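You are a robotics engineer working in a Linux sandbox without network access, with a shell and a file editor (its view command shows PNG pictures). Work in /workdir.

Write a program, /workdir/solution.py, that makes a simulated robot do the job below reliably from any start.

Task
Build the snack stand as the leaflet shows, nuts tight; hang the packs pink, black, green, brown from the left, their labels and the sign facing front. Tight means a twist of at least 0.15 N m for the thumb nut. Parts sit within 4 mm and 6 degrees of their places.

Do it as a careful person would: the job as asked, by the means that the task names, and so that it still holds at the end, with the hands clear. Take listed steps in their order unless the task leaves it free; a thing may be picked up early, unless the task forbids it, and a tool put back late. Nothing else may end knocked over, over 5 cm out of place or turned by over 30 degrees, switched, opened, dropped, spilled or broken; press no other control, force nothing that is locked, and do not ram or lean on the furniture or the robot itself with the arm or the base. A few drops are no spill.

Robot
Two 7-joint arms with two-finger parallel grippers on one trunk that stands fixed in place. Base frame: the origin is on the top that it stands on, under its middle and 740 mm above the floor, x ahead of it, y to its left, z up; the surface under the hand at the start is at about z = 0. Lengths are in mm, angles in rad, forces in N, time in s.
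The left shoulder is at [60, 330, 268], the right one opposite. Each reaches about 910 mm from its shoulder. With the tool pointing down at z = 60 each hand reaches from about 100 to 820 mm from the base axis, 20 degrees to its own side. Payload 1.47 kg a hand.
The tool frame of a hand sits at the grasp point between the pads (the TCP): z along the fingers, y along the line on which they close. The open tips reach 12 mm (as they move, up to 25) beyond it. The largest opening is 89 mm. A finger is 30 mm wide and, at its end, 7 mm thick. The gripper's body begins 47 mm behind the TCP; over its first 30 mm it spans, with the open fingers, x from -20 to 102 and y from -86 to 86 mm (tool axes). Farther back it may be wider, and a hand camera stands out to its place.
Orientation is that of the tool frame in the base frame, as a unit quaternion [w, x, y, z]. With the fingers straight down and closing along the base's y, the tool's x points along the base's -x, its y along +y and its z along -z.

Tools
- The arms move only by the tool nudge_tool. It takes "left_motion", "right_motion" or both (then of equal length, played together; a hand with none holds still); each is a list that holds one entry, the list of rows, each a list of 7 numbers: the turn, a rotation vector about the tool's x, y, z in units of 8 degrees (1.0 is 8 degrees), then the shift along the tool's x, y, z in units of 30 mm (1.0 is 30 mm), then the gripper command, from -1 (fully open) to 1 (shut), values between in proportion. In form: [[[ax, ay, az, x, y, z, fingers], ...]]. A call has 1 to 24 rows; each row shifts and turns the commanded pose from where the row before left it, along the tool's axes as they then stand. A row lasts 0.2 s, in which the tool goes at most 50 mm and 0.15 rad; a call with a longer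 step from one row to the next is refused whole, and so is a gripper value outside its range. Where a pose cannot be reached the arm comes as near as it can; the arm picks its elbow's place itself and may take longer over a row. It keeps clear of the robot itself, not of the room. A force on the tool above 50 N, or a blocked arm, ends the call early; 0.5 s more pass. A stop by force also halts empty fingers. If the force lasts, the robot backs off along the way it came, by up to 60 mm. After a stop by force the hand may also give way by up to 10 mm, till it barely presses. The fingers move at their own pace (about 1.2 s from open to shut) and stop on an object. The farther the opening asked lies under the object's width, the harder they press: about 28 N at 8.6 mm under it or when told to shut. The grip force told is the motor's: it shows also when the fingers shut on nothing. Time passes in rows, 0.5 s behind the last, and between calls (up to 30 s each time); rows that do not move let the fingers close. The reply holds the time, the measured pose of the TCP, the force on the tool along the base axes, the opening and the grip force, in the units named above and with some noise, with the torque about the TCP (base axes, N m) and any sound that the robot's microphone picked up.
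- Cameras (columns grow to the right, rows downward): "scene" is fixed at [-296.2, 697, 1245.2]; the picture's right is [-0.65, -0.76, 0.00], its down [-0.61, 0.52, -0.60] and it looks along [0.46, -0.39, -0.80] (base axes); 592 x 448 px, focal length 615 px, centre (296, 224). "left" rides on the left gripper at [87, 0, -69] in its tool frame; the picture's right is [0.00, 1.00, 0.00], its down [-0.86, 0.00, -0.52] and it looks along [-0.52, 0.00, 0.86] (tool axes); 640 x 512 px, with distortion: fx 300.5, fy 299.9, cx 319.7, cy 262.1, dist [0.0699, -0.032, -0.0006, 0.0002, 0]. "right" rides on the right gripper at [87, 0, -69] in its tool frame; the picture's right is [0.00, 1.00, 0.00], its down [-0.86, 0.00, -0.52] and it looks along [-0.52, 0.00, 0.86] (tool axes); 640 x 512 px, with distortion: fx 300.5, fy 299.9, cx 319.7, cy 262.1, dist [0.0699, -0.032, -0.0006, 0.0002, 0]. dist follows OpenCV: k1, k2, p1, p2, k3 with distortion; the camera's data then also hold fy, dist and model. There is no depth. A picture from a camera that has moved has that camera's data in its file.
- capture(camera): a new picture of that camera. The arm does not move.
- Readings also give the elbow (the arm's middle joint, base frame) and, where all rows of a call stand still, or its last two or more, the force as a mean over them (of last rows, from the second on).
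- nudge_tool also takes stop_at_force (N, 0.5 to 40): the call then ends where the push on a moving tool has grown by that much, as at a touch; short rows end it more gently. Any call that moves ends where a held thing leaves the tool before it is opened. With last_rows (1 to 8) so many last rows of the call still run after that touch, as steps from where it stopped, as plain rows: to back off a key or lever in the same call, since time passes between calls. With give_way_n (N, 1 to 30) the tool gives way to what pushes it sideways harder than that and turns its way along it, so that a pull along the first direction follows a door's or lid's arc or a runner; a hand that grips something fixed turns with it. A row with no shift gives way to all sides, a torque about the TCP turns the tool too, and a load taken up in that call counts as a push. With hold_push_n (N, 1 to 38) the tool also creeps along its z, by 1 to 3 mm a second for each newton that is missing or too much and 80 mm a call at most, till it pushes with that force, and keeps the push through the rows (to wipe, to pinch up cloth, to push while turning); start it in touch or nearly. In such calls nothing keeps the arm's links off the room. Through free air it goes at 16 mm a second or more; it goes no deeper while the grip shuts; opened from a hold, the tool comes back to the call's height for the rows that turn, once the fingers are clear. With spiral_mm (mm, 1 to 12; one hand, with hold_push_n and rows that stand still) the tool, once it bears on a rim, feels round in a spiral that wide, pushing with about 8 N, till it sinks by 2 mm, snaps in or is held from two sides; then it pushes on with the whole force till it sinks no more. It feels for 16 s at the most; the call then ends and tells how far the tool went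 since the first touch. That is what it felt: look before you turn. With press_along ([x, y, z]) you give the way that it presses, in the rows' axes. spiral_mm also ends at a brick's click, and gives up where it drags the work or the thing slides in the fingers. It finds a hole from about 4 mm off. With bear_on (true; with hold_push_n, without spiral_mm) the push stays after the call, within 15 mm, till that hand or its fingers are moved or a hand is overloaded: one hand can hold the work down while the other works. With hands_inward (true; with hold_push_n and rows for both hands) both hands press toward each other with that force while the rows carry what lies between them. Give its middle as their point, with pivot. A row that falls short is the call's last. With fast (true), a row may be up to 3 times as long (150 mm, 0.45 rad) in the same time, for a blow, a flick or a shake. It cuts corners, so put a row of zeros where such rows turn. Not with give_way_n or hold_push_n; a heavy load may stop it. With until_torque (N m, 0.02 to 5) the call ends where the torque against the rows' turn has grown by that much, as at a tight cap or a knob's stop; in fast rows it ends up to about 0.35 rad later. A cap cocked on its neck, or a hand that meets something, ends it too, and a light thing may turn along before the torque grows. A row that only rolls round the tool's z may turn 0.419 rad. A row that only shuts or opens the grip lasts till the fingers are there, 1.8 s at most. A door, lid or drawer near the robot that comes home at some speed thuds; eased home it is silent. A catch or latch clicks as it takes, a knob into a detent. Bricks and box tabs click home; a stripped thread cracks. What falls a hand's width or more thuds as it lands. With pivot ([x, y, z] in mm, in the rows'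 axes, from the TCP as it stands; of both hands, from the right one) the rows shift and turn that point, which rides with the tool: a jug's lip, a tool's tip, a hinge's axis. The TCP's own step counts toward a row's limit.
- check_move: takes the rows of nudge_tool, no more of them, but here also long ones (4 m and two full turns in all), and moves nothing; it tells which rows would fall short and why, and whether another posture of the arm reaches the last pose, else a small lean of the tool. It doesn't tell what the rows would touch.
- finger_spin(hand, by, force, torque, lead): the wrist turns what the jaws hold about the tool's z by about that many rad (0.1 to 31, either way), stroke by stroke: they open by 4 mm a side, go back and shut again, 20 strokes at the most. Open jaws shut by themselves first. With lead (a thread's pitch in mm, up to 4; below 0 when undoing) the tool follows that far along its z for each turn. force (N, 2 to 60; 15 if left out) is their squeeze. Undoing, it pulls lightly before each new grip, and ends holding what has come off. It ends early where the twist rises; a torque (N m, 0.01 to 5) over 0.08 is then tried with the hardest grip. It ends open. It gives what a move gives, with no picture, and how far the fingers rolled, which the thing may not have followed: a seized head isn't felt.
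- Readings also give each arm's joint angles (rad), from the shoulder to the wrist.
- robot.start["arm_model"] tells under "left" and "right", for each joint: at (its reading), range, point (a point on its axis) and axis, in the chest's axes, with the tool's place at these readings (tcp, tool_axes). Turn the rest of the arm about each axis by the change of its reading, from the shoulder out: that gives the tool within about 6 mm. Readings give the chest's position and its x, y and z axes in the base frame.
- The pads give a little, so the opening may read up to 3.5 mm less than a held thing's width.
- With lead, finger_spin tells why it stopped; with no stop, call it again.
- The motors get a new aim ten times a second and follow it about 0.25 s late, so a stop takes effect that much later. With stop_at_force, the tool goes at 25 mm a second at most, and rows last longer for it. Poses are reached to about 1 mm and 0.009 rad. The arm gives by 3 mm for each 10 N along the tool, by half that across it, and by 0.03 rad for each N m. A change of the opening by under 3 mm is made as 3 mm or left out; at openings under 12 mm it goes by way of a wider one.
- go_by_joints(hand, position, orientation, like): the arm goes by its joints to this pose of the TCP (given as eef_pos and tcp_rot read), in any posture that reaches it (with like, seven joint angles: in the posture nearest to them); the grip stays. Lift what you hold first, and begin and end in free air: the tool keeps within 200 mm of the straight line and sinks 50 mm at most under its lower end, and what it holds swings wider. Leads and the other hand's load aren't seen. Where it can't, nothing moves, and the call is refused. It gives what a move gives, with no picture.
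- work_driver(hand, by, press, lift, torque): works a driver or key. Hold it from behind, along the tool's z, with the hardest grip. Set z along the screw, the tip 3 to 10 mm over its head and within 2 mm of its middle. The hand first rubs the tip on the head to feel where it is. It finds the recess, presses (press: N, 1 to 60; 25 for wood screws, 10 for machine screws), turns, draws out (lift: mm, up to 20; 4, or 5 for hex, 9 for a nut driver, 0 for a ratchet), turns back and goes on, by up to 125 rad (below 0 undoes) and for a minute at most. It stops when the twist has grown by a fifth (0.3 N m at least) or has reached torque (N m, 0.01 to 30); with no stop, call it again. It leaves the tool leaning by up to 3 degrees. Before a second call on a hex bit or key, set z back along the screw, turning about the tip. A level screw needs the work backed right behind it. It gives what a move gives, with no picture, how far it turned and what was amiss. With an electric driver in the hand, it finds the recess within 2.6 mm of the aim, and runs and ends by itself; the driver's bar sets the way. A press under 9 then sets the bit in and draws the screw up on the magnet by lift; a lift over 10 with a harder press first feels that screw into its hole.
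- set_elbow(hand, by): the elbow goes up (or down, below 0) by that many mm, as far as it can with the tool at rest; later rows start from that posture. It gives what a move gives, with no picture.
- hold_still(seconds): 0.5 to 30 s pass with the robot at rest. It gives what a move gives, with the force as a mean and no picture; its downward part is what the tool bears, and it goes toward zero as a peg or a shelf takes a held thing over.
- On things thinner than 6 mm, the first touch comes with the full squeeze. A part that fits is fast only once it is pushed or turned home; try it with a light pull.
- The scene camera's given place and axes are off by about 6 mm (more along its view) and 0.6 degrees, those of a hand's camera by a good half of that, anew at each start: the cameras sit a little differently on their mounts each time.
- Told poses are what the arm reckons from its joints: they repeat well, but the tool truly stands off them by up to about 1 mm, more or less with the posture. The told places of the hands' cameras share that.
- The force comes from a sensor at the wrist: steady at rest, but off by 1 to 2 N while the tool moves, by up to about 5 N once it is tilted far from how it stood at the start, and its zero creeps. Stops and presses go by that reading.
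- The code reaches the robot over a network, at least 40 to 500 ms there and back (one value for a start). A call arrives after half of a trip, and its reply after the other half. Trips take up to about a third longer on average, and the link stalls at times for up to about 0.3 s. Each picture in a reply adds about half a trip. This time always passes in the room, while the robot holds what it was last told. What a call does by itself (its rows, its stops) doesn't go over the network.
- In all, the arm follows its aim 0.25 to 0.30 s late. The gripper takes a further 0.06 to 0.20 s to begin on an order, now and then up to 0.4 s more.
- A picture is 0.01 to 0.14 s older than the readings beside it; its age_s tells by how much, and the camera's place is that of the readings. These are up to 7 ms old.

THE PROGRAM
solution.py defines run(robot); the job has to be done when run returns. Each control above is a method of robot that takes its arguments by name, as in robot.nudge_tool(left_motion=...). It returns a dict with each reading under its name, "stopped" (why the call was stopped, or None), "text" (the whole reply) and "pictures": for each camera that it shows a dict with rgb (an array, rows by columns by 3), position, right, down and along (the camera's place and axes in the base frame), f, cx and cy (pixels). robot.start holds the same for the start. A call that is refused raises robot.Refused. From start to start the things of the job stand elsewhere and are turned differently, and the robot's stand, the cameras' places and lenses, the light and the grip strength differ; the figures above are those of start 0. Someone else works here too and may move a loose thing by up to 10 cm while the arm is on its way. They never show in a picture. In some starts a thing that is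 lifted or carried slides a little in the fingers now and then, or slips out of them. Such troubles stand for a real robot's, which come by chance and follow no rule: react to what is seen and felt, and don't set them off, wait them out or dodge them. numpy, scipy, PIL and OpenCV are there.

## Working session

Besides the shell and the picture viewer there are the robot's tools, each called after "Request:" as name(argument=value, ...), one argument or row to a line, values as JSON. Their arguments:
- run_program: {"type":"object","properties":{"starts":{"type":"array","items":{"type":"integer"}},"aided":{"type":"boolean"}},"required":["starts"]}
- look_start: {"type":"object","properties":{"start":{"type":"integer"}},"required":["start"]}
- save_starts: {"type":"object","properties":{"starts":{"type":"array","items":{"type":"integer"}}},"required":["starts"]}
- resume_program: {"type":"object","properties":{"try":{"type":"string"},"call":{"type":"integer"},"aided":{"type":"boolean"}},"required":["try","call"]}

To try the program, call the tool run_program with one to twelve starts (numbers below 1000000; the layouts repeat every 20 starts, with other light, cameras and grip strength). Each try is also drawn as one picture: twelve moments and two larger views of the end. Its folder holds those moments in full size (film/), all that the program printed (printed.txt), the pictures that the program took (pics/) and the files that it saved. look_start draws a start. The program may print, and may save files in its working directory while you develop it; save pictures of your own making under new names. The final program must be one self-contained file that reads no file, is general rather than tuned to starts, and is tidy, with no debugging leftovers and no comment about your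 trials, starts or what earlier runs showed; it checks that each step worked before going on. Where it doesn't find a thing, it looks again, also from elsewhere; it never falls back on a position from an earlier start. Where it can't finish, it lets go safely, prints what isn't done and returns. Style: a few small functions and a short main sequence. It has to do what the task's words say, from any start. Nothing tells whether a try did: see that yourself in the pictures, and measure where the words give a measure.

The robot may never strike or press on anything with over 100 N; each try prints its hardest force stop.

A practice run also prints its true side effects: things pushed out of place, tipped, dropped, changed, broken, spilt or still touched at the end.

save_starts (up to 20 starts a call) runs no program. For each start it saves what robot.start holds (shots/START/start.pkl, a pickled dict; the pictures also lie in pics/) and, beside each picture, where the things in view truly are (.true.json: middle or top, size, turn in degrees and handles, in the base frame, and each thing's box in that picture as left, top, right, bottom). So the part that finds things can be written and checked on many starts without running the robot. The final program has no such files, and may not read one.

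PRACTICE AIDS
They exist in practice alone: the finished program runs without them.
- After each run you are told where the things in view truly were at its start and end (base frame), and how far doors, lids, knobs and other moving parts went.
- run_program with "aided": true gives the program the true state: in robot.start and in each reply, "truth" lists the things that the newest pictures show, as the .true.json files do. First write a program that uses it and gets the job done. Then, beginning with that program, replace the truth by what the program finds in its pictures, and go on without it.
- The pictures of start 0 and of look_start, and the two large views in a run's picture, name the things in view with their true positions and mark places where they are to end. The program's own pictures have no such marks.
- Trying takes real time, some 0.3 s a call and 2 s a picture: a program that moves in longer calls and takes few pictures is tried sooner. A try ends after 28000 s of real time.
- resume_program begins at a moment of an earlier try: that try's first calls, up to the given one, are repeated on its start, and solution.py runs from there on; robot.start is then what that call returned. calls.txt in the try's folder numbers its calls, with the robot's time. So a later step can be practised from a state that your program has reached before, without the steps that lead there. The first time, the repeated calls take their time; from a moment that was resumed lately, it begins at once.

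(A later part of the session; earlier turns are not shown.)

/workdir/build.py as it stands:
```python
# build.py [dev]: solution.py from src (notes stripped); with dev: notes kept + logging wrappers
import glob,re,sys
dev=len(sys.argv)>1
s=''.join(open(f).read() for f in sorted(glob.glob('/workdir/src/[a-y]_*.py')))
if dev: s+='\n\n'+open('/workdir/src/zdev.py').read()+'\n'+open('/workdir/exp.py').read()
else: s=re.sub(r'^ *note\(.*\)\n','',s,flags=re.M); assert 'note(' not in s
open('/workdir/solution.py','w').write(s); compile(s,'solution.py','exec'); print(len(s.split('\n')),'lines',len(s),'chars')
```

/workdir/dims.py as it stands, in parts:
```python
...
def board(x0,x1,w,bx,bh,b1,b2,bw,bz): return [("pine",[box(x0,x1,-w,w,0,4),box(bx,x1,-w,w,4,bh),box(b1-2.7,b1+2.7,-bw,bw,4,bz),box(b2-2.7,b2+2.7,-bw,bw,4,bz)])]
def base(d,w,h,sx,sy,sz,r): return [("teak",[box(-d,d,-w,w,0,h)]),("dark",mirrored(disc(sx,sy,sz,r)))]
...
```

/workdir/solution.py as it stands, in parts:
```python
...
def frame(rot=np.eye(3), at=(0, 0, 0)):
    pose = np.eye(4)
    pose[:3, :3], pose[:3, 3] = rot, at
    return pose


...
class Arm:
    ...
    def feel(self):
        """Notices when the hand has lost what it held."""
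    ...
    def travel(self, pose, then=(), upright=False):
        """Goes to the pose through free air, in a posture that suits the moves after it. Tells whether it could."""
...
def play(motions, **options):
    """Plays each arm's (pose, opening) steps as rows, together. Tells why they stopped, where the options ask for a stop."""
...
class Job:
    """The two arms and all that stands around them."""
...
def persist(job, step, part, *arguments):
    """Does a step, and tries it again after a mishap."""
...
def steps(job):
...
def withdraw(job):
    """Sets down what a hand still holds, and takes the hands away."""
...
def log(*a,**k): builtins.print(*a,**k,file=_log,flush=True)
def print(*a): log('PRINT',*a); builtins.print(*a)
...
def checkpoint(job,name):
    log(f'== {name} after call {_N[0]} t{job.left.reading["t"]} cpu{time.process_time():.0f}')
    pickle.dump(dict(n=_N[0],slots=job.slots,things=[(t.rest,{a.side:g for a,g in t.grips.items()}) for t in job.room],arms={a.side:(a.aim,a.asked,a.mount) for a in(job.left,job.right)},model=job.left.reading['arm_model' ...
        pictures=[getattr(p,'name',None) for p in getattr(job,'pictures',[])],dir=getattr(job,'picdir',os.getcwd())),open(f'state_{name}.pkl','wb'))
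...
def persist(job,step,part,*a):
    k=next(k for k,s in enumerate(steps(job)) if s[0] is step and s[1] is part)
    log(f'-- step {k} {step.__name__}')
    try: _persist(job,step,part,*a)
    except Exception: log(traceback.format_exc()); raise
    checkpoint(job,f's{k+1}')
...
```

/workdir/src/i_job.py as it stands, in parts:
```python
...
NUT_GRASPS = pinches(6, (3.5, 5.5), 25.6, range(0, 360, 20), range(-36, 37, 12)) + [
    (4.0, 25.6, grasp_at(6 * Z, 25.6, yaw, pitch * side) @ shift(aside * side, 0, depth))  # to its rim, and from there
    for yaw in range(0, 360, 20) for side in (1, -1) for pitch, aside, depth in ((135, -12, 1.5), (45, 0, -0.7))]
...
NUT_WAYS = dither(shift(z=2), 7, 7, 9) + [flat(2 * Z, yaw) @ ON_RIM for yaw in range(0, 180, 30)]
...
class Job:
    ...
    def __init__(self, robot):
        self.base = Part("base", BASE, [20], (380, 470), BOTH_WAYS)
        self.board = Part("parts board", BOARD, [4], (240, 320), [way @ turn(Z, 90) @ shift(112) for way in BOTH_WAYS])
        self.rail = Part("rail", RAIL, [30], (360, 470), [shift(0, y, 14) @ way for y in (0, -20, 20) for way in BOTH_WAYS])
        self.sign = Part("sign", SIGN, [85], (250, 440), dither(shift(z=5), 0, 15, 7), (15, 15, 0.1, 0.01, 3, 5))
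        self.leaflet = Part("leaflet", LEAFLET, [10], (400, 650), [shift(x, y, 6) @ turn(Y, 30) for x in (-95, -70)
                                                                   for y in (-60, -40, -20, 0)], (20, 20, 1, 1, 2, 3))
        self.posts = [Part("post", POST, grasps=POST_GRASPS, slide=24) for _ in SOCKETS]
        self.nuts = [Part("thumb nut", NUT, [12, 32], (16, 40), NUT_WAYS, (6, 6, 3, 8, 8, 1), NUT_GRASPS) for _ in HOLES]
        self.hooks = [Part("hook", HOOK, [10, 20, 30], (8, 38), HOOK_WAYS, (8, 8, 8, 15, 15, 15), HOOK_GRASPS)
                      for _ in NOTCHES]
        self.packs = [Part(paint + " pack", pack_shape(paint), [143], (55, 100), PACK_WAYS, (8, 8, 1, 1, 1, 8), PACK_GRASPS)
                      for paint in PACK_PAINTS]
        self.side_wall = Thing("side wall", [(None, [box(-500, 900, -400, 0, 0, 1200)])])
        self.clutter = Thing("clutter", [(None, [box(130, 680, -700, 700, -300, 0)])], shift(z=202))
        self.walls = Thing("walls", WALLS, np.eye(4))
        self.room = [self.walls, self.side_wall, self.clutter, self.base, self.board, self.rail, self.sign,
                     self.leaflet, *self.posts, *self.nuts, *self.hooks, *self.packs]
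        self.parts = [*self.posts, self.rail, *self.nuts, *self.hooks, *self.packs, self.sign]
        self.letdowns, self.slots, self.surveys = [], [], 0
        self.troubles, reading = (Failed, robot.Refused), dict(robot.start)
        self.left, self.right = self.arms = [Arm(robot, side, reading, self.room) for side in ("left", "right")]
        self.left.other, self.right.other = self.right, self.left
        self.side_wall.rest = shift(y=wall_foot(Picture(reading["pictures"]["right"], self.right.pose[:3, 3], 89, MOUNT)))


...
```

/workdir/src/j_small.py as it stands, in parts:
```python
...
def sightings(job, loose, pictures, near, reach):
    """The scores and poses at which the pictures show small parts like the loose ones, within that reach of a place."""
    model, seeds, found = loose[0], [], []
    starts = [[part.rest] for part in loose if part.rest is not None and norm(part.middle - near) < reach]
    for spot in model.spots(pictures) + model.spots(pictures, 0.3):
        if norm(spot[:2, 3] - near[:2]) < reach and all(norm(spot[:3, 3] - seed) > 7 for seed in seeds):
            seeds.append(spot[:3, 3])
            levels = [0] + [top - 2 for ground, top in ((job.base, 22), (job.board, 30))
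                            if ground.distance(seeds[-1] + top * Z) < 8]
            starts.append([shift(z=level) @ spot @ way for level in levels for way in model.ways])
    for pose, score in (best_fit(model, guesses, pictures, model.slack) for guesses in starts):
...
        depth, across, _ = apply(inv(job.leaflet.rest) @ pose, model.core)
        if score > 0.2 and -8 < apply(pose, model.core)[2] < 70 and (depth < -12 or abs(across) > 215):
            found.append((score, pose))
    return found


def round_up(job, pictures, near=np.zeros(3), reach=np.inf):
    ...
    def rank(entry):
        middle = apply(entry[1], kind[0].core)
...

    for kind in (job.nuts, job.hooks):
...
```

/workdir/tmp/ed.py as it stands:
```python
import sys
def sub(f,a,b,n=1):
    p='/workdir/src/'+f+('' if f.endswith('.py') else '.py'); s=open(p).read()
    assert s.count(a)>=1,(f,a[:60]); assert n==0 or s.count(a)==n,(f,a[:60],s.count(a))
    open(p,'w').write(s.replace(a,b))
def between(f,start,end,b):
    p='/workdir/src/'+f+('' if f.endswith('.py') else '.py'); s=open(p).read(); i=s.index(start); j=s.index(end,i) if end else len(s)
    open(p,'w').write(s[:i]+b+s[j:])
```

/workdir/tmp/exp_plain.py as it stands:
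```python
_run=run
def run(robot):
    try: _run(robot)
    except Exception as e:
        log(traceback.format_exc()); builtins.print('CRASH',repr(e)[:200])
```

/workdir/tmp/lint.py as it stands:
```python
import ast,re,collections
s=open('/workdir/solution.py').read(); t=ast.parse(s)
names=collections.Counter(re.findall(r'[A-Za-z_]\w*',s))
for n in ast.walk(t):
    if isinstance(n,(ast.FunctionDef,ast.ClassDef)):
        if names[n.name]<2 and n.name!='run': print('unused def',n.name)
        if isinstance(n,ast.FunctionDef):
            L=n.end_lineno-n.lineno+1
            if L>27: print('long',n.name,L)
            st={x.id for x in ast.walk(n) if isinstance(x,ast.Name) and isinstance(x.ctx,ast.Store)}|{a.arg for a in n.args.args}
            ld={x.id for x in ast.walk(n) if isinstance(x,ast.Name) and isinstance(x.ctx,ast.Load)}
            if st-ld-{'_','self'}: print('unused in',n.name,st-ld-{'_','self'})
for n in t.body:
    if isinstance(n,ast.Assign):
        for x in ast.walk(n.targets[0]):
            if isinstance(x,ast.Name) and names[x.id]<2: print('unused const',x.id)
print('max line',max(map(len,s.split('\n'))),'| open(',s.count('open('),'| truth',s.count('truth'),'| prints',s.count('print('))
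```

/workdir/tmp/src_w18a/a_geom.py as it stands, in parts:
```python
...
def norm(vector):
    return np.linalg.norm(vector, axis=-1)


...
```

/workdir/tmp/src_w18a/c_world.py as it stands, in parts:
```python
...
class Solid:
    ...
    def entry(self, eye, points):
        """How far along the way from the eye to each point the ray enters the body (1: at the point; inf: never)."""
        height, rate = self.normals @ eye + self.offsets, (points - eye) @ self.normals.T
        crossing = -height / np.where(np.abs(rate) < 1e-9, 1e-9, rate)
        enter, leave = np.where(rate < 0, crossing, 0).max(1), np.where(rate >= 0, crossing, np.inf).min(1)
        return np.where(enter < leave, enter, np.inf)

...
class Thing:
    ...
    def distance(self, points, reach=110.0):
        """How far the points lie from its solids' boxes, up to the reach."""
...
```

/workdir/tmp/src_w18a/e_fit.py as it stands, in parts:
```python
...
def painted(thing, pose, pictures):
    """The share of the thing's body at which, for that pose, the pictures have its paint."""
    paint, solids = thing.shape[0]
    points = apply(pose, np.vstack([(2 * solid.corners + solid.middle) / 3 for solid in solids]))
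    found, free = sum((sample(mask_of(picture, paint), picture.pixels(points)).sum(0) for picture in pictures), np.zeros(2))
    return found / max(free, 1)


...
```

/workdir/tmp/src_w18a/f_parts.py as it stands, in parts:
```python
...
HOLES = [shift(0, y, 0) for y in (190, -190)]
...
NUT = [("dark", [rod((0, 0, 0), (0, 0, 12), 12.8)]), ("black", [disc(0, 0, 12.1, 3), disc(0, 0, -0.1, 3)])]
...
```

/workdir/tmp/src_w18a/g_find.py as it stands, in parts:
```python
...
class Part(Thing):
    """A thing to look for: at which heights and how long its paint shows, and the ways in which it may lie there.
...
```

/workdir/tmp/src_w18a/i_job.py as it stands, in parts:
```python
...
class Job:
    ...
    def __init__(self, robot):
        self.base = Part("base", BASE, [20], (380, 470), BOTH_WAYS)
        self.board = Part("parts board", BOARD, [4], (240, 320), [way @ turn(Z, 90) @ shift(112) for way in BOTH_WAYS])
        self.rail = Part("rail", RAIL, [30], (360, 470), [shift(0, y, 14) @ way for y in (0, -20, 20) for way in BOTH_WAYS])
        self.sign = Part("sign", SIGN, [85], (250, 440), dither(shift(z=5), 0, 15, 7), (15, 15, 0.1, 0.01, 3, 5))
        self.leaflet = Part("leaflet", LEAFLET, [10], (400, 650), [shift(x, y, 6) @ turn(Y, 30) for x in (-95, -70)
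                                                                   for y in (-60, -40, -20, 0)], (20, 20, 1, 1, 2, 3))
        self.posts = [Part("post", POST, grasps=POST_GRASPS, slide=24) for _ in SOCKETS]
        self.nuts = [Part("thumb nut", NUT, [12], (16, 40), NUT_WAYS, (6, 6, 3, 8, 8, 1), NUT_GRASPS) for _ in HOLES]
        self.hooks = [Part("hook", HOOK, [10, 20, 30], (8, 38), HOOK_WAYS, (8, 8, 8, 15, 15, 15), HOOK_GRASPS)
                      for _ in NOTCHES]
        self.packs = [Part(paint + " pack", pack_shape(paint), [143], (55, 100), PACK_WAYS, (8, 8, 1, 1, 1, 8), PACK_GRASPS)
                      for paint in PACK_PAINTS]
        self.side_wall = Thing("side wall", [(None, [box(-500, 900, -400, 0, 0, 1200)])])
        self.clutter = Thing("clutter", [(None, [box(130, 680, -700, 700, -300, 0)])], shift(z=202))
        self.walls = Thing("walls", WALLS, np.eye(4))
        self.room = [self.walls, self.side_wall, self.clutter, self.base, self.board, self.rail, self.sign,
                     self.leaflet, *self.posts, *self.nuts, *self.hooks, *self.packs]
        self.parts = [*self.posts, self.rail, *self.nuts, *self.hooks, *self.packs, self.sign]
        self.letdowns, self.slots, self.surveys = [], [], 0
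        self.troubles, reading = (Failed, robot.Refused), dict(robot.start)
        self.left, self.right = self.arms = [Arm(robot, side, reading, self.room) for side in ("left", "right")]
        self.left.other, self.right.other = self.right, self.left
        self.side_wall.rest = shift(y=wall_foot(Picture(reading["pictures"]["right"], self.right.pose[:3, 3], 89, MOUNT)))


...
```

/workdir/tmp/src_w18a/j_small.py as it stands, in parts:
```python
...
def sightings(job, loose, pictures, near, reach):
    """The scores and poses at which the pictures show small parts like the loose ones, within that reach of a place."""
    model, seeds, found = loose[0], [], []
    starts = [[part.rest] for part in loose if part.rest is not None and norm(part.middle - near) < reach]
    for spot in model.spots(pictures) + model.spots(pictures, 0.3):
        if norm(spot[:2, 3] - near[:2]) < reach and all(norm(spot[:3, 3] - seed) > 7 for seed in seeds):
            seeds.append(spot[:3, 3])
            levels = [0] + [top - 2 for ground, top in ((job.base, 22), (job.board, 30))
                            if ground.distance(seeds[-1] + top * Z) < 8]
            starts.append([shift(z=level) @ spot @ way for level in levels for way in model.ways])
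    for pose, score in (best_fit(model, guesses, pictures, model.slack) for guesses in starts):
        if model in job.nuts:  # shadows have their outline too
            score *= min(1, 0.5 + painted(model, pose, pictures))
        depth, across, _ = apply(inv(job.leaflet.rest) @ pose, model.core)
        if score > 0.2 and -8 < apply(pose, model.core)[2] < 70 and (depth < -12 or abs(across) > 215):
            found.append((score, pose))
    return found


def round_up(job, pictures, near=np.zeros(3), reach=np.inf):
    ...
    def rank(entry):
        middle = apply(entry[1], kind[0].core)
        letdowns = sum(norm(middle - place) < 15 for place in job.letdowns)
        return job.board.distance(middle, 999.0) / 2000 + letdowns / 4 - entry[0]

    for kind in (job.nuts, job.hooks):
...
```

```bash
cd /workdir && cat > tmp/e1.py <<'EOF'
from ed import *
sub('i_job','Part("thumb nut", NUT, [12], (16, 40), NUT_WAYS, (6, 6, 3, 8, 8, 1), NUT_GRASPS) for _ in HOLES]',
 'Part("thumb nut", NUT, [12, 32], (16, 40), NUT_WAYS, (6, 6, 3, 8, 8, 1), NUT_GRASPS) for _ in HOLES]')
sub('j_small',"""        if model in job.nuts:  # shadows have their outline too
            score *= min(1, 0.5 + painted(model, pose, pictures))""","""        if model in job.nuts:  # shadows and patterns have their outline too
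            score *= min(1, 0.3 + painted(model, pose, pictures))""")
sub('j_small',"""        letdowns = sum(norm(middle - place) < 15 for place in job.letdowns)
        return job.board.distance(middle, 999.0) / 2000 + letdowns / 4 - entry[0]
""","""        doubt = sum(weight for place in job.letdowns for within, weight in ((15, 0.25), (120, 0.1))
                    if norm(middle - place) < within)
        return job.board.distance(middle, 400.0) / 2000 + doubt - entry[0]
""")
EOF
PYTHONPATH=tmp python tmp/e1.py; diff -r tmp/src_w18a src | grep -c '^[<>]'; awk '/-- step 8/{f=1} f' runs/057_start109/log.txt | grep -n "DROP\|PRINT\|-- step\|plan \|OVERT\|in hand\|slid\|hook check" | sed -E 's/\[ +/[/g; s/ +\]/]/g; s/ +/ /g' | cut -c1-170 | head -90
```

```text
34
1:-- step 8 set_hook
12: * plan left seat 0 14.6 [369.8 280.2 49.7] y82.0 z[-0. 0.003] [267.6 17.1 219.3] y89.0 z[0. -0.001]
16: * hook check [369.6 280.3 10.7] y-7.7 z[0.003 0.007] 0.68 [-0.195 0.036 0. -0.59 0.087 0.35]
23:DROP hook [339. -45. 306.]
26:PRINT hook: it slipped from the left hand
74: * plan left lying -7 14.6 [392.4 295.1 41.7] y166.6 z[0.104 0.007] [437.2 306.9 66.3] y114.0 z[-0. -0.]
79: * hook check [409.5 292.1 15.5] y-103.3 z[-0.968 0.231] 0.77 [-0.121 0.2 2.344 -0.087 -0.005 0.665]
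87: * hook in hand [454.3 268.8 83.6] y-156.0 z[-0.407 0.913] 0.6 [0.212 -0.055 -0.704 0.009 0.077 -0.08]
88: * hook slid? [454.7 268.3 80.3] y-155.6 z[-0.409 0.905] 0.61 0.68 [-3.854 0.21 0.772 0.388 6.889 -0.378]
105: * plan left seat 0 14.6 [431.8 320. 60.1] y113.7 z[0.29 -0.68] [268. 39. 212.5] y-91.0 z[-0.012 -0.708]
110: * hook check [445.4 290.5 40.] y-155.7 z[-0.41 0.91] 0.54 [-0.867 0.264 0.66 0.857 0.882 -0.883]
118: * hook in hand [267.3 42.2 225.1] y-1.4 z[0.006 -0.015] 0.49 [0.656 -0.062 0.171 -0.618 -0.955 0.048]
119: * hook slid? [267.3 39.4 226.6] y-0.8 z[0.01 0.084] 0.51 0.69 [-0.202 0.072 0.545 -0.24 4.771 -0.481]
141: * hook check [266.7 16.5 181.1] y-1.4 z[0.036 0.012] 0.81 [-0.714 0.627 0.838 -0.637 1.816 -0.431]
143:-- step 9 set_hook
155: * plan left upright 0 14.6 [270.5 377.9 43.1] y28.5 z[-0.011 0.015] [437.9 305.4 69.] y114.0 z[-0. -0.]
160: * hook check [270.1 378.6 4.2] y117.8 z[0.018 -0.004] 0.6 [0.035 -0.138 0. 0.653 0.387 -0.689]
168: * hook in hand [448.7 282.5 75.5] y-156.5 z[-0.012 -0.005] 0.69 [0.302 -0.065 -0.274 -0.762 0.002 0.423]
169: * hook slid? [447.4 285.3 76.4] y-156.0 z[0.03 -0.085] 0.7 0.71 [-0.06 0.151 -1.058 -0.401 5.163 -0.061]
186: * plan left anyhow 0 21.83 [437.9 304.7 63.5] y-180.0 z[0. 0.] [437.9 305.4 63.5] y-66.0 z[-0. -0.]
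191: * hook check [437.4 305.4 30.2] y-155.8 z[0.005 0.006] 0.71 [-0.137 -1.04 0.011 -0.558 0.712 -0.691]
199: * hook in hand [427.4 329.8 75.2] y-41.7 z[-0.009 -0.028] 0.28 [-0.256 -0.08 0.176 -0.065 -1.973 0.53]
200: * hook slid? [427.3 330.6 74.] y-42.5 z[-0.028 -0.005] 0.28 0.28 [-2.085 -0.009 1.293 0.419 -0.329 1.376]
214: * plan left seat 0 16.6 [421.8 319.5 64.3] y-44.6 z[0.538 -0.473] [430.2 322.7 60.3] y114.0 z[0.287 -0.646]
218: * hook check [439.7 304.8 30.3] y-42.1 z[-0.03 -0.016] 0.75 [-0.258 0.52 -0.008 0.189 0.088 0.84]
228: * hook in hand [454.5 269.3 81.4] y76.7 z[-0.406 0.914] 0.6 [0.044 -0.038 -0.037 -0.604 1.162 0.651]
229: * hook slid? [457.3 263.7 83.2] y-50.7 z[-0.421 0.904] 0.6 0.64 [-1.987 -0.441 3.948 -1.506 -4.087 0.031]
244: * plan left seat 0 16.6 [446.4 286.6 60.5] y112.4 z[-0.313 0.636] [416.9 296. 64.1] y-156.0 z[0.646 0.287]
249: * hook check [444. 290.2 37.5] y-171.7 z[-0.42 0.907] 0.74 [0.06 0.01 0.671 -0.538 -0.209 -0.739]
260: * hook in hand [460.6 315.2 104.8] y24.6 z[0.004 0.007] 0.17 [0.472 -0.049 0.475 -0.668 -0.35 -0.271]
261: * hook slid? [461.9 316.4 104.2] y25.3 z[-0.236 -0.093] 0.2 0.28 [-5.609 0.258 -0.852 -1.382 14.685 -0.268]
266:OVERTURNED [437.8 304.8 60.3] y24.0 z[-0. -0.]
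279: * plan left anyhow 0 18.94 [437.6 304.4 65.] y30.0 z[-0. -0.] [437.9 305.4 65.] y-96.0 z[-0. -0.]
283: * hook check [438.4 304.8 60.9] y22.5 z[-0.014 0.005] 0.58 [0.742 -0.365 -0.004 -0.562 0.17 0.352]
291: * hook in hand [439.6 330. 106.3] y-101.2 z[0.015 0.04] 0.2 [-0.186 0.574 -0.804 -0.574 -1.718 -1.96]
292: * hook slid? [439.6 329.5 106.3] y-96.1 z[0.035 0.05] 0.31 0.41 [0.359 0.644 -0.75 0.698 -2.25 -6.992]
309: * plan left anyhow 0 17.58 [437.7 305.3 63.5] y-105.0 z[0. 0.] [437.9 305.4 63.5] y-111.0 z[-0. -0.]
313: * hook check [437.3 304.3 60.8] y-102.4 z[-0.002 0.017] 0.57 [0.764 0.3 -0.009 0.2 0.124 0.099]
321: * hook in hand [447.5 329.7 105.8] y-107.1 z[-0.008 0.017] 0.26 [-0.721 0.249 -0.029 -0.183 0.209 -1.231]
322: * hook slid? [445.6 323.6 110.] y-110.8 z[0.056 0.124] 0.27 0.35 [5.908 -0.107 -4.236 0.792 -6.82 2.605]
339: * plan left anyhow 0 18.54 [438.5 305.3 65.1] y75.0 z[-0. -0.] [437.9 305.4 65.1] y69.0 z[-0. -0.]
343: * hook check [438.4 305.4 61.] y-111.5 z[0.007 0.03] 0.67 [-0.492 0.4 0.021 0.584 0.281 -0.343]
351: * hook in hand [428.8 281.5 104.7] y-117.5 z[-0.026 -0.002] 0.25 [0.248 -0.151 1.102 0.724 -2.694 -0.319]
352: * hook slid? [428.8 277. 93.1] y-111.2 z[-0.081 -0.144] 0.36 0.49 [-3.385 1.436 12.883 1.154 -11.383 -6.62]
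369: * plan left anyhow 0 17.72 [439.7 309.8 63.6] y-105.0 z[0. 0.] [437.9 305.4 63.6] y-81.0 z[-0. -0.]
373: * hook check [439.3 309.1 60.9] y-102.3 z[-0.005 0.019] 0.56 [0.406 0.431 -0.007 0.197 0.554 0.184]
381: * hook in hand [436.9 317.7 105.8] y-79.4 z[-0.017 0.023] 0.3 [-0.771 -0.114 -0.049 -0.02 0.09 1.189]
382: * hook slid? [437.4 316.6 106.3] y-81.4 z[-0.018 0.057] 0.28 0.37 [0.45 -0.45 -0.632 0.126 -1.849 3.242]
399: * plan left anyhow 0 19.27 [438.4 305. 64.9] y90.0 z[0. -0.] [437.9 305.4 64.9] y54.0 z[-0. -0.]
403: * hook check [438. 305.5 60.7] y-79.1 z[0.002 0.009] 0.77 [-0.726 0.349 0.015 0.566 0.107 -0.218]
411: * hook in hand [423.2 284.6 105.7] y-115.7 z[0.007 0.004] 0.15 [-0.061 0.134 -0.305 -0.644 -0.116 0.303]
412: * hook slid? [423.8 284.2 105.1] y-119.2 z[-0.046 -0.054] 0.17 0.24 [0.193 0.91 0.351 -0.279 -4.597 3.876]
417:PRINT hook: the hook can't be turned as needed
465: * plan left anyhow 0 18.99 [437.1 305.3 63.4] y-135.0 z[0. 0.] [437.9 305.1 63.4] y-21.0 z[-0. -0.]
469: * hook check [436.4 304.9 60.7] y-125.3 z[0.018 0.017] 0.56 [0.524 0.367 -0.003 0.224 -0.639 0.77]
477: * hook in hand [414.6 313.6 105.8] y-10.1 z[-0.025 -0.013] 0.17 [0.496 0.341 -0.151 -1.126 -0.305 -0.515]
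478: * hook slid? [415.1 314. 106.3] y-20.2 z[-0.003 -0.011] 0.17 0.48 [0.82 -0.228 -0.619 -0.664 0.85 9.653]
492: * plan left lying 7 16.6 [415. 309.6 64.9] y167.0 z[0.681 -0.126] [435.9 286.4 60.3] y84.0 z[0.074 0.703]
496: * hook check [436.9 305. 60.9] y-12.1 z[-0.016 0.012] 0.3 [-0.542 0.178 0.003 -0.751 0.17 0.293]
497:PRINT hook: the hook is not where it was
547: * plan left anyhow 0 20.65 [432.3 308.1 63.5] y-30.0 z[-0. 0.] [434.9 310.8 63.5] y-66.0 z[-0. -0.]
551: * hook check [437.9 305. 60.8] y-11.1 z[-0.022 0.003] 0.51 [0.032 0.027 0.001 0.108 0.141 -0.87]
559: * hook in hand [426.5 328.2 105.6] y-47.4 z[-0.018 0.014] 0.44 [-0.022 0.287 -0.218 0.033 0.1 -0.548]
560: * hook slid? [426.5 328.1 105.6] y-47.4 z[-0.012 0.021] 0.44 0.44 [0.069 0.412 -0.299 0.548 -0.116 -0.558]
577: * plan left anyhow 0 17.86 [437.2 305.8 63.4] y-45.0 z[-0. 0.] [437.3 305.3 63.4] y-51.0 z[-0. -0.]
581: * hook check [437.5 305.7 60.8] y-48.5 z[-0.016 0.007] 0.61 [-0.035 -0.109 -0.003 -0.017 0.071 -1.041]
589: * hook in hand [420.9 325.2 105.8] y-53.9 z[0.009 -0.01] 0.38 [-0.822 0.027 -0.098 0.369 1.727 -1.63]
590: * hook slid? [425.8 318.7 110.9] y-52.9 z[-0.091 0.12] 0.41 0.48 [7.826 0.276 -5.154 0.834 -7.683 -2.576]
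607: * plan left anyhow 0 18.52 [437.3 305. 66.4] y120.0 z[0. -0.] [437.3 305.3 66.4] y54.0 z[-0. -0.]
611: * hook check [437.3 305.5 60.8] y-51.5 z[0. 0.01] 0.73 [-0.539 -0.382 0.011 0.066 0.437 -0.719]
620: * hook in hand [423. 285.2 105.5] y-119.6 z[0.028 0.019] 0.26 [0.97 0.505 0.045 -0.434 0.916 1.409]
621: * hook slid? [424.6 287.6 106.9] y-122.0 z[-0.029 -0.045] 0.26 0.35 [4.375 0.478 -1.336 -0.052 -3.969 3.779]
638: * plan left anyhow 0 17.85 [436.6 305. 65.] y-120.0 z[0. 0.] [437.3 305.3 65.] y-96.0 z[-0. -0.]
642: * hook check [436.7 304.7 60.8] y-125.5 z[0.004 0.023] 0.6 [-0.111 -0.026 0.002 0.088 -0.052 1.623]
650: * hook in hand [439.8 329.6 106.3] y-99.2 z[-0.001 0.026] 0.21 [-0.008 -0.027 -0.341 0.406 -0.311 -0.689]
651: * hook slid? [438.7 329.1 106.3] y-96.1 z[0.015 0.05] 0.24 0.4 [0.753 1.086 -0.417 1.267 -1.756 -3.749]
668: * plan left anyhow 0 18.4 [433.5 306. 63.4] y-105.0 z[0. 0.] [437.3 305.3 63.4] y-81.0 z[-0. -0.]
672: * hook check [433.2 305. 60.7] y-98.7 z[-0.005 0.017] 0.59 [0.898 0.284 0.001 -0.058 -0.627 0.428]
680: * hook in hand [433.1 330. 106.5] y-74.7 z[-0.016 0.012] 0.16 [-0.215 0.124 -0.516 -0.4 -0.571 0.339]
681: * hook slid? [431.7 337.8 102.2] y-79.2 z[0.016 -0.174] 0.19 0.29 [-8.633 0.285 3.891 0.154 10.278 4.927]
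686:PRINT hook: the hook can't be turned as needed
732: * plan left lying 0 16.6 [433.7 327.6 60.2] y100.4 z[0.125 -0.687] [436. 290.7 60.3] y83.9 z[0.075 0.703]
736: * hook check [437.8 303.8 60.7] y-79.9 z[0.01 0.015] 0.55 [1.16 0.16 -0.036 0.779 -0.043 0.265]
745: * hook in hand [433.2 265.9 83.2] y-129.8 z[0.1 0.995] 0.53 [1.029 0.042 0.109 0.452 -0.51 0.035]
746: * hook slid? [433.5 266.4 81.1] y106.5 z[0.088 0.994] 0.53 0.55 [-1.211 0.696 0.855 1.757 3.563 0.27]
761: * plan left seat 0 16.6 [440.6 330. 60.] y-95.5 z[-0.066 -0.691] [244.2 -69.7 222.2] y179.1 z[0.704 -0.013]
766: * hook check [436.6 289.5 37.2] y45.5 z[0.107 0.994] 0.78 [0.142 0.127 0.591 0.624 -0.487 -1.22]
781: * hook in hand [292.2 -69.9 225.] y-0.4 z[-0.028 0.002] 0.19 [0.538 0.007 0.406 -0.353 -1.823 -0.373]
782: * hook slid? [283.7 -68.8 227.] y2.1 z[-0.034 -0.] 0.19 0.21 [5.415 -0.051 -7.12 -2.23 -2.2 -2.137]
796: * hook check [267. -68.9 180.] y-1.5 z[-0.047 0.011] 0.68 [0.245 -0.292 0.799 -0.525 -2.051 -0.614]
```

```bash
cd /workdir && cat > tmp/exp_drop3.py <<'EOF'
CAP[0]=2600
_fetch=fetch; _DONE=set()
def fetch(job,part,kind,seats,lies):
    first=id(part) not in _DONE; _DONE.add(id(part))
    _fetch(job,part,kind,seats,lies)
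    if first and part in job.nuts:
        arm,=part.grips
        rng=np.random.default_rng(int(abs(job.base.rest[1,3])*100)+len(_DONE))
        for _ in range(20):
            at=np.r_[job.base.rest[:2,3]+(rng.uniform(-20,170),rng.uniform(-150,240)),rng.uniform(200,320)]
            if arm.travel(frame(arm.aim[:3,:3],at)): break
        log('DROP',part.name,at.round())
        arm.narrowest=-np.inf; play({arm:[(arm.aim,40)]}); play({arm:[(arm.aim,0)]}); arm.narrowest=5; arm.feel()
def run(robot):
    try:
        job=Job(robot)
        for k,(step,*args) in enumerate(steps(job)):
            if k<7:
                try: persist(job,step,*args)
                except Failed as e:
                    print('GAVE UP',k,e); break
        withdraw(job); checkpoint(job,'end')
    except Exception as e:
        log(traceback.format_exc()); builtins.print('CRASH',repr(e)[:200])
EOF
cp tmp/exp_plain.py exp.py; python build.py; python tmp/lint.py; cp solution.py tmp/solution_w18_clean0.py; cp tmp/exp_drop3.py exp.py; python build.py dev; cp -r src tmp/src_w18b; (timeout 280 ./py tmp/drops.py real 0 12 > tmp/o1.txt 2>&1 & timeout 280 ./py tmp/drops.py nut 0 16 > tmp/o2.txt 2>&1; wait; cat tmp/o1.txt tmp/o2.txt | cut -c1-150)
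```

```text
1823 lines 94075 chars
long calibrate 41
long fit 28
long bridge 28
long run_down 30
long set_pack 28
long route 30
max line 125 | open( 0 | truth 0 | prints 2
1945 lines 101143 chars
056_start102 hook OK  l:anyhow l:lying l:seat (1, 'rail') 12s
056_start102 hook OK  r:anyhow r:lying l:seat (1, 'rail') 17s
056_start106 hook OK  l:anyhow l:anyhow l:lying l:seat (1, 'rail') 15s
056_start113 thumb nut FAILED there is no room to grasp a thumb nut  ! (42, 'base') 14s
056_start116 thumb nut OK  l:anyhow l:lying r:seat (1, 'parts board') 24s
056_start100 thumb nut OK  l:anyhow l:lying r:seat (2, 'parts board') 17s
0 [166.  87.   6.] abs[392.  81.] OK  l:seat (2, 'walls') 2s
1 [142. -39.   6.] abs[ 376. -107.] OK  l:seat (2, 'walls') 1s
2 [-81. 118.   6.] abs[200. -15.] OK  l:seat (2, 'walls') 4s
3 [146. 109.   6.] abs[431.  58.] OK  l:seat (2, 'walls') 2s
4 [169.  88.   6.] abs[450.  19.] OK  l:seat (2, 'walls') 3s
5 [13. 16. 28.] abs[241.  39.] OK  l:seat (2, 'base') 7s
6 [-0. -4. 28.] abs[226. -33.] OK  l:seat (2, 'base') 4s
7 [145.  48.   6.] abs[387.  36.] OK  l:seat (2, 'walls') 1s
8 [ 43. -72.  28.] abs[ 286. -203.] OK  l:seat (2, 'base') 3s
9 [  45. -165.   28.] abs[ 289. -191.] OK  l:upright-7 l:seat (2, 'parts board') 14s
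10 [154. -21.   6.] abs[377. -10.] OK  l:seat (2, 'walls') 3s
11 [ 8. 71. 28.] abs[229.   1.] OK  l:seat (2, 'base') 8s
12 [ 105. -139.    6.] abs[ 410. -147.] OK  l:seat (2, 'walls') 1s
13 [21. 74. 28.] abs[260.  79.] OK  l:seat (2, 'base') 10s
14 [95. 91.  6.] abs[344.   5.] OK  l:seat (2, 'walls') 2s
15 [140. 247.   6.] abs[389. 230.] OK  l:seat (2, 'walls') 3s
```

Request:
run_program(
  starts=[105,109,111,118,106,114,103,112],
  aided=true,
)

```text
start 105: the program ran to its end; ended at 2617 s after 847 calls; force stops 0; side effects: none; picture: runs/058_start105/film.png
truly, at the start (base frame, mm): stand base middle [228.0, 23.0, 18.0], turned -88.0 degrees; post middle [412.0, 357.0, 101.0], turned -90.0 degrees; post middle [412.0, 293.0, 101.0], turned -90.0 degrees; notched rail middle [362.0, -35.0, 29.0], turned -85.0 degrees; stand sign middle [419.0, -30.0, 50.0], turned -85.0 degrees; hook middle [256.0, 380.0, 9.0], turned 112.0 degrees; pink wafer hang pack middle [335.0, -338.0, 77.0], turned -85.0 degrees; hook middle [250.0, 293.0, 27.0], turned -90.0 degrees; spiral biscuit hang pack middle [211.0, -348.0, 77.0], turned -85.0 degrees; hook middle [325.0, 408.0, 30.0], turned -39.0 degrees; green wafer hang pack middle [397.0, -332.0, 77.0], turned -85.0 degrees; hook middle [325.0, 293.0, 26.0], turned -90.0 degrees; chocolate wafer hang pack middle [274.0, -343.0, 77.0], turned -85.0 degrees; thumb nut middle [185.0, 357.0, 10.0], turned -90.0 degrees; thumb nut middle [185.0, 293.0, 10.0], turned -90.0 degrees; pouch tray middle [304.0, -340.0, 9.0], turned -85.0 degrees
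truly, at the end (base frame, mm): stand base middle [228.0, 23.0, 18.0], turned -88.0 degrees; post middle [244.0, 214.0, 103.0], turned -90.0 degrees; post middle [255.0, -166.0, 103.0], turned -90.0 degrees; notched rail middle [256.0, 23.0, 193.0], turned -88.0 degrees; stand sign middle [424.0, -36.0, 50.0], turned -85.0 degrees; hook middle [256.0, 380.0, 9.0], turned 112.0 degrees; pink wafer hang pack middle [335.0, -338.0, 77.0], turned -85.0 degrees; hook middle [250.0, 293.0, 27.0], turned -90.0 degrees; spiral biscuit hang pack middle [211.0, -348.0, 77.0], turned -85.0 degrees; hook middle [325.0, 408.0, 30.0], turned -39.0 degrees; green wafer hang pack middle [397.0, -332.0, 77.0], turned -85.0 degrees; hook middle [325.0, 293.0, 27.0], turned -90.0 degrees; chocolate wafer hang pack middle [274.0, -343.0, 77.0], turned -85.0 degrees; thumb nut middle [251.0, 220.0, 210.0], turned -82.0 degrees; thumb nut middle [244.0, 213.0, 198.0], turned 83.0 degrees; parts board middle [300.0, 325.0, 15.0], turned -90.0 degrees
thumb nut: it slipped from the left hand
thumb nut: the thumb nut doesn't sit as it should
thumb nut: it slipped from the left hand
thumb nut: a thumb nut is not to be found
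thumb nut: a thumb nut is not to be found
thumb nut: a thumb nut is not to be found
CRASH RuntimeError('dev time cap')

start 109: the program ran to its end; ended at 1273 s after 448 calls; force stops 0; side effects: none; picture: runs/058_start109/film.png
truly, at the start (base frame, mm): stand base middle [244.0, -26.0, 18.0], turned -91.0 degrees; post middle [442.0, 338.0, 101.0], turned -96.0 degrees; post middle [435.0, 274.0, 101.0], turned -96.0 degrees; notched rail middle [372.0, -6.0, 29.0], turned -88.0 degrees; stand sign middle [429.0, -4.0, 50.0], turned -88.0 degrees; hook middle [281.0, 358.0, 20.0], turned 28.0 degrees; pink wafer hang pack middle [330.0, -363.0, 77.0], turned -99.0 degrees; hook middle [273.0, 291.0, 27.0], turned -96.0 degrees; spiral biscuit hang pack middle [207.0, -344.0, 77.0], turned -99.0 degrees; hook middle [401.0, 317.0, 13.0], turned -109.0 degrees; green wafer hang pack middle [391.0, -373.0, 77.0], turned -99.0 degrees; hook middle [348.0, 283.0, 26.0], turned -98.0 degrees; chocolate wafer hang pack middle [269.0, -353.0, 77.0], turned -99.0 degrees; thumb nut middle [190.0, 392.0, 8.0], turned 120.0 degrees; thumb nut middle [226.0, 254.0, 8.0], turned 44.0 degrees; pouch tray middle [300.0, -358.0, 9.0], turned -99.0 degrees
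truly, at the end (base frame, mm): stand base middle [244.0, -26.0, 18.0], turned -91.0 degrees; post middle [270.0, 163.0, 103.0], turned 167.0 degrees; post middle [263.0, -216.0, 103.0], turned -175.0 degrees; notched rail middle [273.0, -26.0, 193.0], turned -91.0 degrees; stand sign middle [433.0, -9.0, 50.0], turned -88.0 degrees; hook middle [281.0, 358.0, 20.0], turned 28.0 degrees; pink wafer hang pack middle [330.0, -363.0, 77.0], turned -99.0 degrees; hook middle [273.0, 291.0, 27.0], turned -96.0 degrees; spiral biscuit hang pack middle [207.0, -344.0, 77.0], turned -99.0 degrees; hook middle [401.0, 317.0, 13.0], turned -97.0 degrees; green wafer hang pack middle [391.0, -373.0, 77.0], turned -99.0 degrees; hook middle [348.0, 283.0, 26.0], turned -98.0 degrees; chocolate wafer hang pack middle [269.0, -353.0, 77.0], turned -99.0 degrees; thumb nut middle [270.0, 163.0, 192.0], turned -93.0 degrees; thumb nut middle [264.0, -216.0, 192.0], turned -42.0 degrees
thumb nut: it slipped from the left hand
thumb nut: it slipped from the left hand
thumb nut: the thumb nut doesn't sit as it should

start 111: the program ran to its end; ended at 2603 s after 873 calls; force stops 0; side effects: none; picture: runs/058_start111/film.png
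truly, at the start (base frame, mm): stand base middle [221.0, -70.0, 18.0], turned -91.0 degrees; post middle [411.0, 298.0, 101.0], turned -86.0 degrees; post middle [415.0, 235.0, 101.0], turned -86.0 degrees; notched rail middle [354.0, -80.0, 29.0], turned -89.0 degrees; stand sign middle [412.0, -80.0, 50.0], turned -89.0 degrees; hook middle [251.0, 263.0, 20.0], turned 167.0 degrees; pink wafer hang pack middle [333.0, -395.0, 77.0], turned -98.0 degrees; hook middle [284.0, 186.0, 16.0], turned -101.0 degrees; spiral biscuit hang pack middle [210.0, -377.0, 77.0], turned -98.0 degrees; hook middle [323.0, 293.0, 26.0], turned -86.0 degrees; green wafer hang pack middle [395.0, -403.0, 77.0], turned -98.0 degrees; hook middle [397.0, 363.0, 30.0], turned 2.0 degrees; chocolate wafer hang pack middle [272.0, -386.0, 77.0], turned -98.0 degrees; thumb nut middle [184.0, 283.0, 10.0], turned -86.0 degrees; rail rest middle [376.0, -80.0, 13.0], turned -89.0 degrees; parts board middle [301.0, 259.0, 15.0], turned -86.0 degrees
truly, at the end (base frame, mm): 
thumb nut: it slipped from the left hand
thumb nut: the thumb nut was missed
thumb nut: there is no room to grasp a thumb nut
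thumb nut: a thumb nut is not to be found
thumb nut: a thumb nut is not to be found
thumb nut: a thumb nut is not to be found
CRASH RuntimeError('dev time cap')

start 118: the program ran to its end; ended at 2601 s after 843 calls; force stops 0; side effects: none; picture: runs/058_start118/film.png
truly, at the start (base frame, mm): stand base middle [234.0, -127.0, 18.0], turned -85.0 degrees; post middle [418.0, 245.0, 101.0], turned -92.0 degrees; post middle [416.0, 182.0, 101.0], turned -92.0 degrees; notched rail middle [369.0, -112.0, 29.0], turned -92.0 degrees; stand sign middle [426.0, -114.0, 50.0], turned -92.0 degrees; hook middle [205.0, 251.0, 20.0], turned -158.0 degrees; pink wafer hang pack middle [308.0, -467.0, 77.0], turned -105.0 degrees; hook middle [253.0, 188.0, 27.0], turned -92.0 degrees; spiral biscuit hang pack middle [188.0, -436.0, 77.0], turned -105.0 degrees; hook middle [330.0, 249.0, 26.0], turned -92.0 degrees; green wafer hang pack middle [368.0, -483.0, 77.0], turned -105.0 degrees; hook middle [328.0, 185.0, 26.0], turned -92.0 degrees; chocolate wafer hang pack middle [249.0, -452.0, 77.0], turned -105.0 degrees; thumb nut middle [374.0, 290.0, 8.0], turned 25.0 degrees; thumb nut middle [188.0, 191.0, 10.0], turned -92.0 degrees; leaflet middle [579.0, 159.0, 133.0], turned -86.0 degrees
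truly, at the end (base frame, mm): stand base middle [234.0, -127.0, 18.0], turned -85.0 degrees; post middle [238.0, 64.0, 103.0], turned -90.0 degrees; post middle [274.0, -314.0, 103.0], turned -120.0 degrees; notched rail middle [262.0, -125.0, 193.0], turned -85.0 degrees; stand sign middle [426.0, -114.0, 50.0], turned -92.0 degrees; hook middle [205.0, 251.0, 20.0], turned -158.0 degrees; pink wafer hang pack middle [308.0, -467.0, 77.0], turned -105.0 degrees; hook middle [253.0, 188.0, 27.0], turned -92.0 degrees; spiral biscuit hang pack middle [188.0, -436.0, 77.0], turned -105.0 degrees; hook middle [330.0, 249.0, 27.0], turned -92.0 degrees; green wafer hang pack middle [368.0, -483.0, 77.0], turned -105.0 degrees; hook middle [328.0, 185.0, 27.0], turned -92.0 degrees; chocolate wafer hang pack middle [249.0, -452.0, 77.0], turned -105.0 degrees; thumb nut middle [238.0, 64.0, 198.0], turned 128.0 degrees; thumb nut middle [308.0, -178.0, 6.0], turned -126.0 degrees; rail rest middle [390.0, -113.0, 13.0], turned -92.0 degrees
thumb nut: it slipped from the left hand
thumb nut: it slipped from the left hand
thumb nut: there is no room to grasp a thumb nut
thumb nut: a thumb nut is not to be found
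thumb nut: a thumb nut is not to be found
thumb nut: a thumb nut is not to be found
CRASH RuntimeError('dev time cap')

start 106: the program ran to its end; ended at 1386 s after 498 calls; force stops 0; side effects: none; picture: runs/058_start106/film.png
truly, at the start (base frame, mm): stand base middle [226.0, -29.0, 18.0], turned -83.0 degrees; post middle [431.0, 335.0, 101.0], turned -100.0 degrees; post middle [420.0, 272.0, 101.0], turned -100.0 degrees; notched rail middle [362.0, -28.0, 29.0], turned -90.0 degrees; stand sign middle [420.0, -28.0, 50.0], turned -90.0 degrees; hook middle [271.0, 365.0, 27.0], turned -100.0 degrees; pink wafer hang pack middle [328.0, -351.0, 77.0], turned -98.0 degrees; hook middle [259.0, 302.0, 27.0], turned -100.0 degrees; spiral biscuit hang pack middle [205.0, -333.0, 77.0], turned -98.0 degrees; hook middle [345.0, 351.0, 26.0], turned -100.0 degrees; green wafer hang pack middle [389.0, -360.0, 77.0], turned -98.0 degrees; hook middle [333.0, 288.0, 26.0], turned -100.0 degrees; chocolate wafer hang pack middle [267.0, -342.0, 77.0], turned -98.0 degrees; thumb nut middle [251.0, 261.0, 8.0], turned 31.0 degrees; thumb nut middle [194.0, 301.0, 10.0], turned -149.0 degrees; rail rest middle [384.0, -28.0, 13.0], turned -90.0 degrees
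truly, at the end (base frame, mm): stand base middle [227.0, -29.0, 18.0], turned -83.0 degrees; post middle [224.0, 162.0, 103.0], turned 162.0 degrees; post middle [273.0, -214.0, 103.0], turned -174.0 degrees; notched rail middle [255.0, -26.0, 193.0], turned -83.0 degrees; stand sign middle [420.0, -28.0, 50.0], turned -90.0 degrees; hook middle [271.0, 365.0, 27.0], turned -100.0 degrees; pink wafer hang pack middle [328.0, -351.0, 77.0], turned -98.0 degrees; hook middle [259.0, 302.0, 27.0], turned -100.0 degrees; spiral biscuit hang pack middle [205.0, -333.0, 77.0], turned -98.0 degrees; hook middle [345.0, 351.0, 27.0], turned -100.0 degrees; green wafer hang pack middle [389.0, -360.0, 77.0], turned -98.0 degrees; hook middle [333.0, 288.0, 27.0], turned -100.0 degrees; chocolate wafer hang pack middle [267.0, -342.0, 77.0], turned -98.0 degrees; thumb nut middle [273.0, -214.0, 192.0], turned -47.0 degrees; thumb nut middle [225.0, 162.0, 192.0], turned 161.0 degrees
thumb nut: it slipped from the left hand
thumb nut: the thumb nut can't be turned as needed
thumb nut: the thumb nut doesn't sit as it should

start 114: the program ran to its end; ended at 1404 s after 475 calls; force stops 0; side effects: none; picture: runs/058_start114/film.png
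truly, at the start (base frame, mm): stand base middle [249.0, -86.0, 18.0], turned 93.0 degrees; post middle [413.0, 307.0, 101.0], turned -90.0 degrees; post middle [413.0, 243.0, 101.0], turned -90.0 degrees; notched rail middle [374.0, -31.0, 29.0], turned -92.0 degrees; stand sign middle [431.0, -33.0, 50.0], turned -92.0 degrees; hook middle [241.0, 336.0, 20.0], turned 128.0 degrees; pink wafer hang pack middle [308.0, -419.0, 77.0], turned -104.0 degrees; hook middle [269.0, 201.0, 16.0], turned -91.0 degrees; spiral biscuit hang pack middle [188.0, -388.0, 77.0], turned -104.0 degrees; hook middle [312.0, 367.0, 9.0], turned -165.0 degrees; green wafer hang pack middle [368.0, -435.0, 77.0], turned -104.0 degrees; hook middle [325.0, 243.0, 26.0], turned -90.0 degrees; chocolate wafer hang pack middle [249.0, -404.0, 77.0], turned -104.0 degrees; thumb nut middle [185.0, 307.0, 10.0], turned -90.0 degrees; thumb nut middle [185.0, 243.0, 10.0], turned -90.0 degrees; pouch tray middle [278.0, -411.0, 9.0], turned -104.0 degrees
truly, at the end (base frame, mm): stand base middle [249.0, -86.0, 18.0], turned 93.0 degrees; post middle [238.0, -276.0, 103.0], turned -170.0 degrees; post middle [216.0, 102.0, 103.0], turned 174.0 degrees; notched rail middle [221.0, -88.0, 193.0], turned 93.0 degrees; stand sign middle [432.0, -33.0, 50.0], turned -92.0 degrees; hook middle [241.0, 336.0, 20.0], turned 128.0 degrees; pink wafer hang pack middle [308.0, -419.0, 77.0], turned -104.0 degrees; hook middle [269.0, 201.0, 16.0], turned -91.0 degrees; spiral biscuit hang pack middle [188.0, -388.0, 77.0], turned -104.0 degrees; hook middle [312.0, 367.0, 9.0], turned -165.0 degrees; green wafer hang pack middle [368.0, -435.0, 77.0], turned -104.0 degrees; hook middle [325.0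, 243.0, 27.0], turned -90.0 degrees; chocolate wafer hang pack middle [249.0, -404.0, 77.0], turned -104.0 degrees; thumb nut middle [217.0, 102.0, 192.0], turned -33.0 degrees; thumb nut middle [238.0, -276.0, 192.0], turned -42.0 degrees
thumb nut: it slipped from the left hand
thumb nut: it slipped from the left hand
thumb nut: a thumb nut is not to be found

start 103: the program ran to its end; ended at 1015 s after 329 calls; force stops 0; side effects: none; picture: runs/058_start103/film.png
truly, at the start (base frame, mm): stand base middle [285.0, -51.0, 18.0], turned -88.0 degrees; post middle [465.0, 329.0, 101.0], turned -83.0 degrees; post middle [473.0, 265.0, 101.0], turned -83.0 degrees; notched rail middle [428.0, -34.0, 29.0], turned -89.0 degrees; stand sign middle [485.0, -33.0, 50.0], turned -89.0 degrees; hook middle [202.0, 369.0, 9.0], turned 160.0 degrees; pink wafer hang pack middle [342.0, -372.0, 77.0], turned -77.0 degrees; hook middle [311.0, 246.0, 27.0], turned -83.0 degrees; spiral biscuit hang pack middle [221.0, -400.0, 77.0], turned -77.0 degrees; hook middle [378.0, 318.0, 26.0], turned -83.0 degrees; green wafer hang pack middle [403.0, -358.0, 77.0], turned -77.0 degrees; hook middle [386.0, 255.0, 26.0], turned -83.0 degrees; chocolate wafer hang pack middle [282.0, -386.0, 77.0], turned -77.0 degrees; thumb nut middle [240.0, 301.0, 10.0], turned -83.0 degrees; thumb nut middle [247.0, 238.0, 10.0], turned -83.0 degrees; pouch tray middle [312.0, -379.0, 9.0], turned -77.0 degrees
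truly, at the end (base frame, mm): stand base middle [286.0, -50.0, 18.0], turned -88.0 degrees; post middle [300.0, 140.0, 103.0], turned -163.0 degrees; post middle [316.0, -238.0, 103.0], turned -177.0 degrees; notched rail middle [314.0, -49.0, 193.0], turned -88.0 degrees; stand sign middle [487.0, -33.0, 50.0], turned -89.0 degrees; hook middle [202.0, 369.0, 9.0], turned 160.0 degrees; pink wafer hang pack middle [342.0, -372.0, 77.0], turned -77.0 degrees; hook middle [311.0, 246.0, 27.0], turned -83.0 degrees; spiral biscuit hang pack middle [221.0, -400.0, 77.0], turned -77.0 degrees; hook middle [378.0, 318.0, 27.0], turned -83.0 degrees; green wafer hang pack middle [403.0, -358.0, 77.0], turned -77.0 degrees; hook middle [386.0, 255.0, 27.0], turned -83.0 degrees; chocolate wafer hang pack middle [282.0, -386.0, 77.0], turned -77.0 degrees; thumb nut middle [300.0, 140.0, 192.0], turned -107.0 degrees; thumb nut middle [316.0, -239.0, 192.0], turned 17.0 degrees
thumb nut: it slipped from the left hand
thumb nut: it slipped from the left hand

start 112: the program ran to its end; ended at 911 s after 340 calls; force stops 0; side effects: none; picture: runs/058_start112/film.png
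truly, at the start (base frame, mm): stand base middle [305.0, -8.0, 18.0], turned -90.0 degrees; post middle [479.0, 346.0, 101.0], turned -92.0 degrees; post middle [476.0, 282.0, 101.0], turned -92.0 degrees; notched rail middle [433.0, -6.0, 29.0], turned -92.0 degrees; stand sign middle [491.0, -8.0, 50.0], turned -92.0 degrees; hook middle [316.0, 352.0, 27.0], turned -92.0 degrees; pink wafer hang pack middle [351.0, -328.0, 77.0], turned -95.0 degrees; hook middle [314.0, 288.0, 27.0], turned -92.0 degrees; spiral biscuit hang pack middle [227.0, -317.0, 77.0], turned -95.0 degrees; hook middle [391.0, 349.0, 26.0], turned -92.0 degrees; green wafer hang pack middle [413.0, -334.0, 77.0], turned -95.0 degrees; hook middle [389.0, 285.0, 26.0], turned -92.0 degrees; chocolate wafer hang pack middle [290.0, -322.0, 77.0], turned -95.0 degrees; thumb nut middle [251.0, 354.0, 10.0], turned -92.0 degrees; thumb nut middle [249.0, 290.0, 10.0], turned -92.0 degrees; rail rest middle [455.0, -7.0, 13.0], turned -92.0 degrees
truly, at the end (base frame, mm): stand base middle [306.0, -8.0, 18.0], turned -90.0 degrees; post middle [327.0, 182.0, 103.0], turned -160.0 degrees; post middle [328.0, -198.0, 103.0], turned 177.0 degrees; notched rail middle [334.0, -8.0, 193.0], turned -90.0 degrees; stand sign middle [491.0, -8.0, 50.0], turned -92.0 degrees; hook middle [316.0, 352.0, 27.0], turned -92.0 degrees; pink wafer hang pack middle [351.0, -328.0, 77.0], turned -95.0 degrees; hook middle [314.0, 288.0, 27.0], turned -92.0 degrees; spiral biscuit hang pack middle [227.0, -317.0, 77.0], turned -95.0 degrees; hook middle [391.0, 349.0, 27.0], turned -92.0 degrees; green wafer hang pack middle [413.0, -334.0, 77.0], turned -95.0 degrees; hook middle [389.0, 285.0,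 27.0], turned -92.0 degrees; chocolate wafer hang pack middle [290.0, -322.0, 77.0], turned -95.0 degrees; thumb nut middle [327.0, 182.0, 192.0], turned 146.0 degrees; thumb nut middle [328.0, -198.0, 192.0], turned -176.0 degrees
thumb nut: it slipped from the left hand
thumb nut: it slipped from the left hand
```

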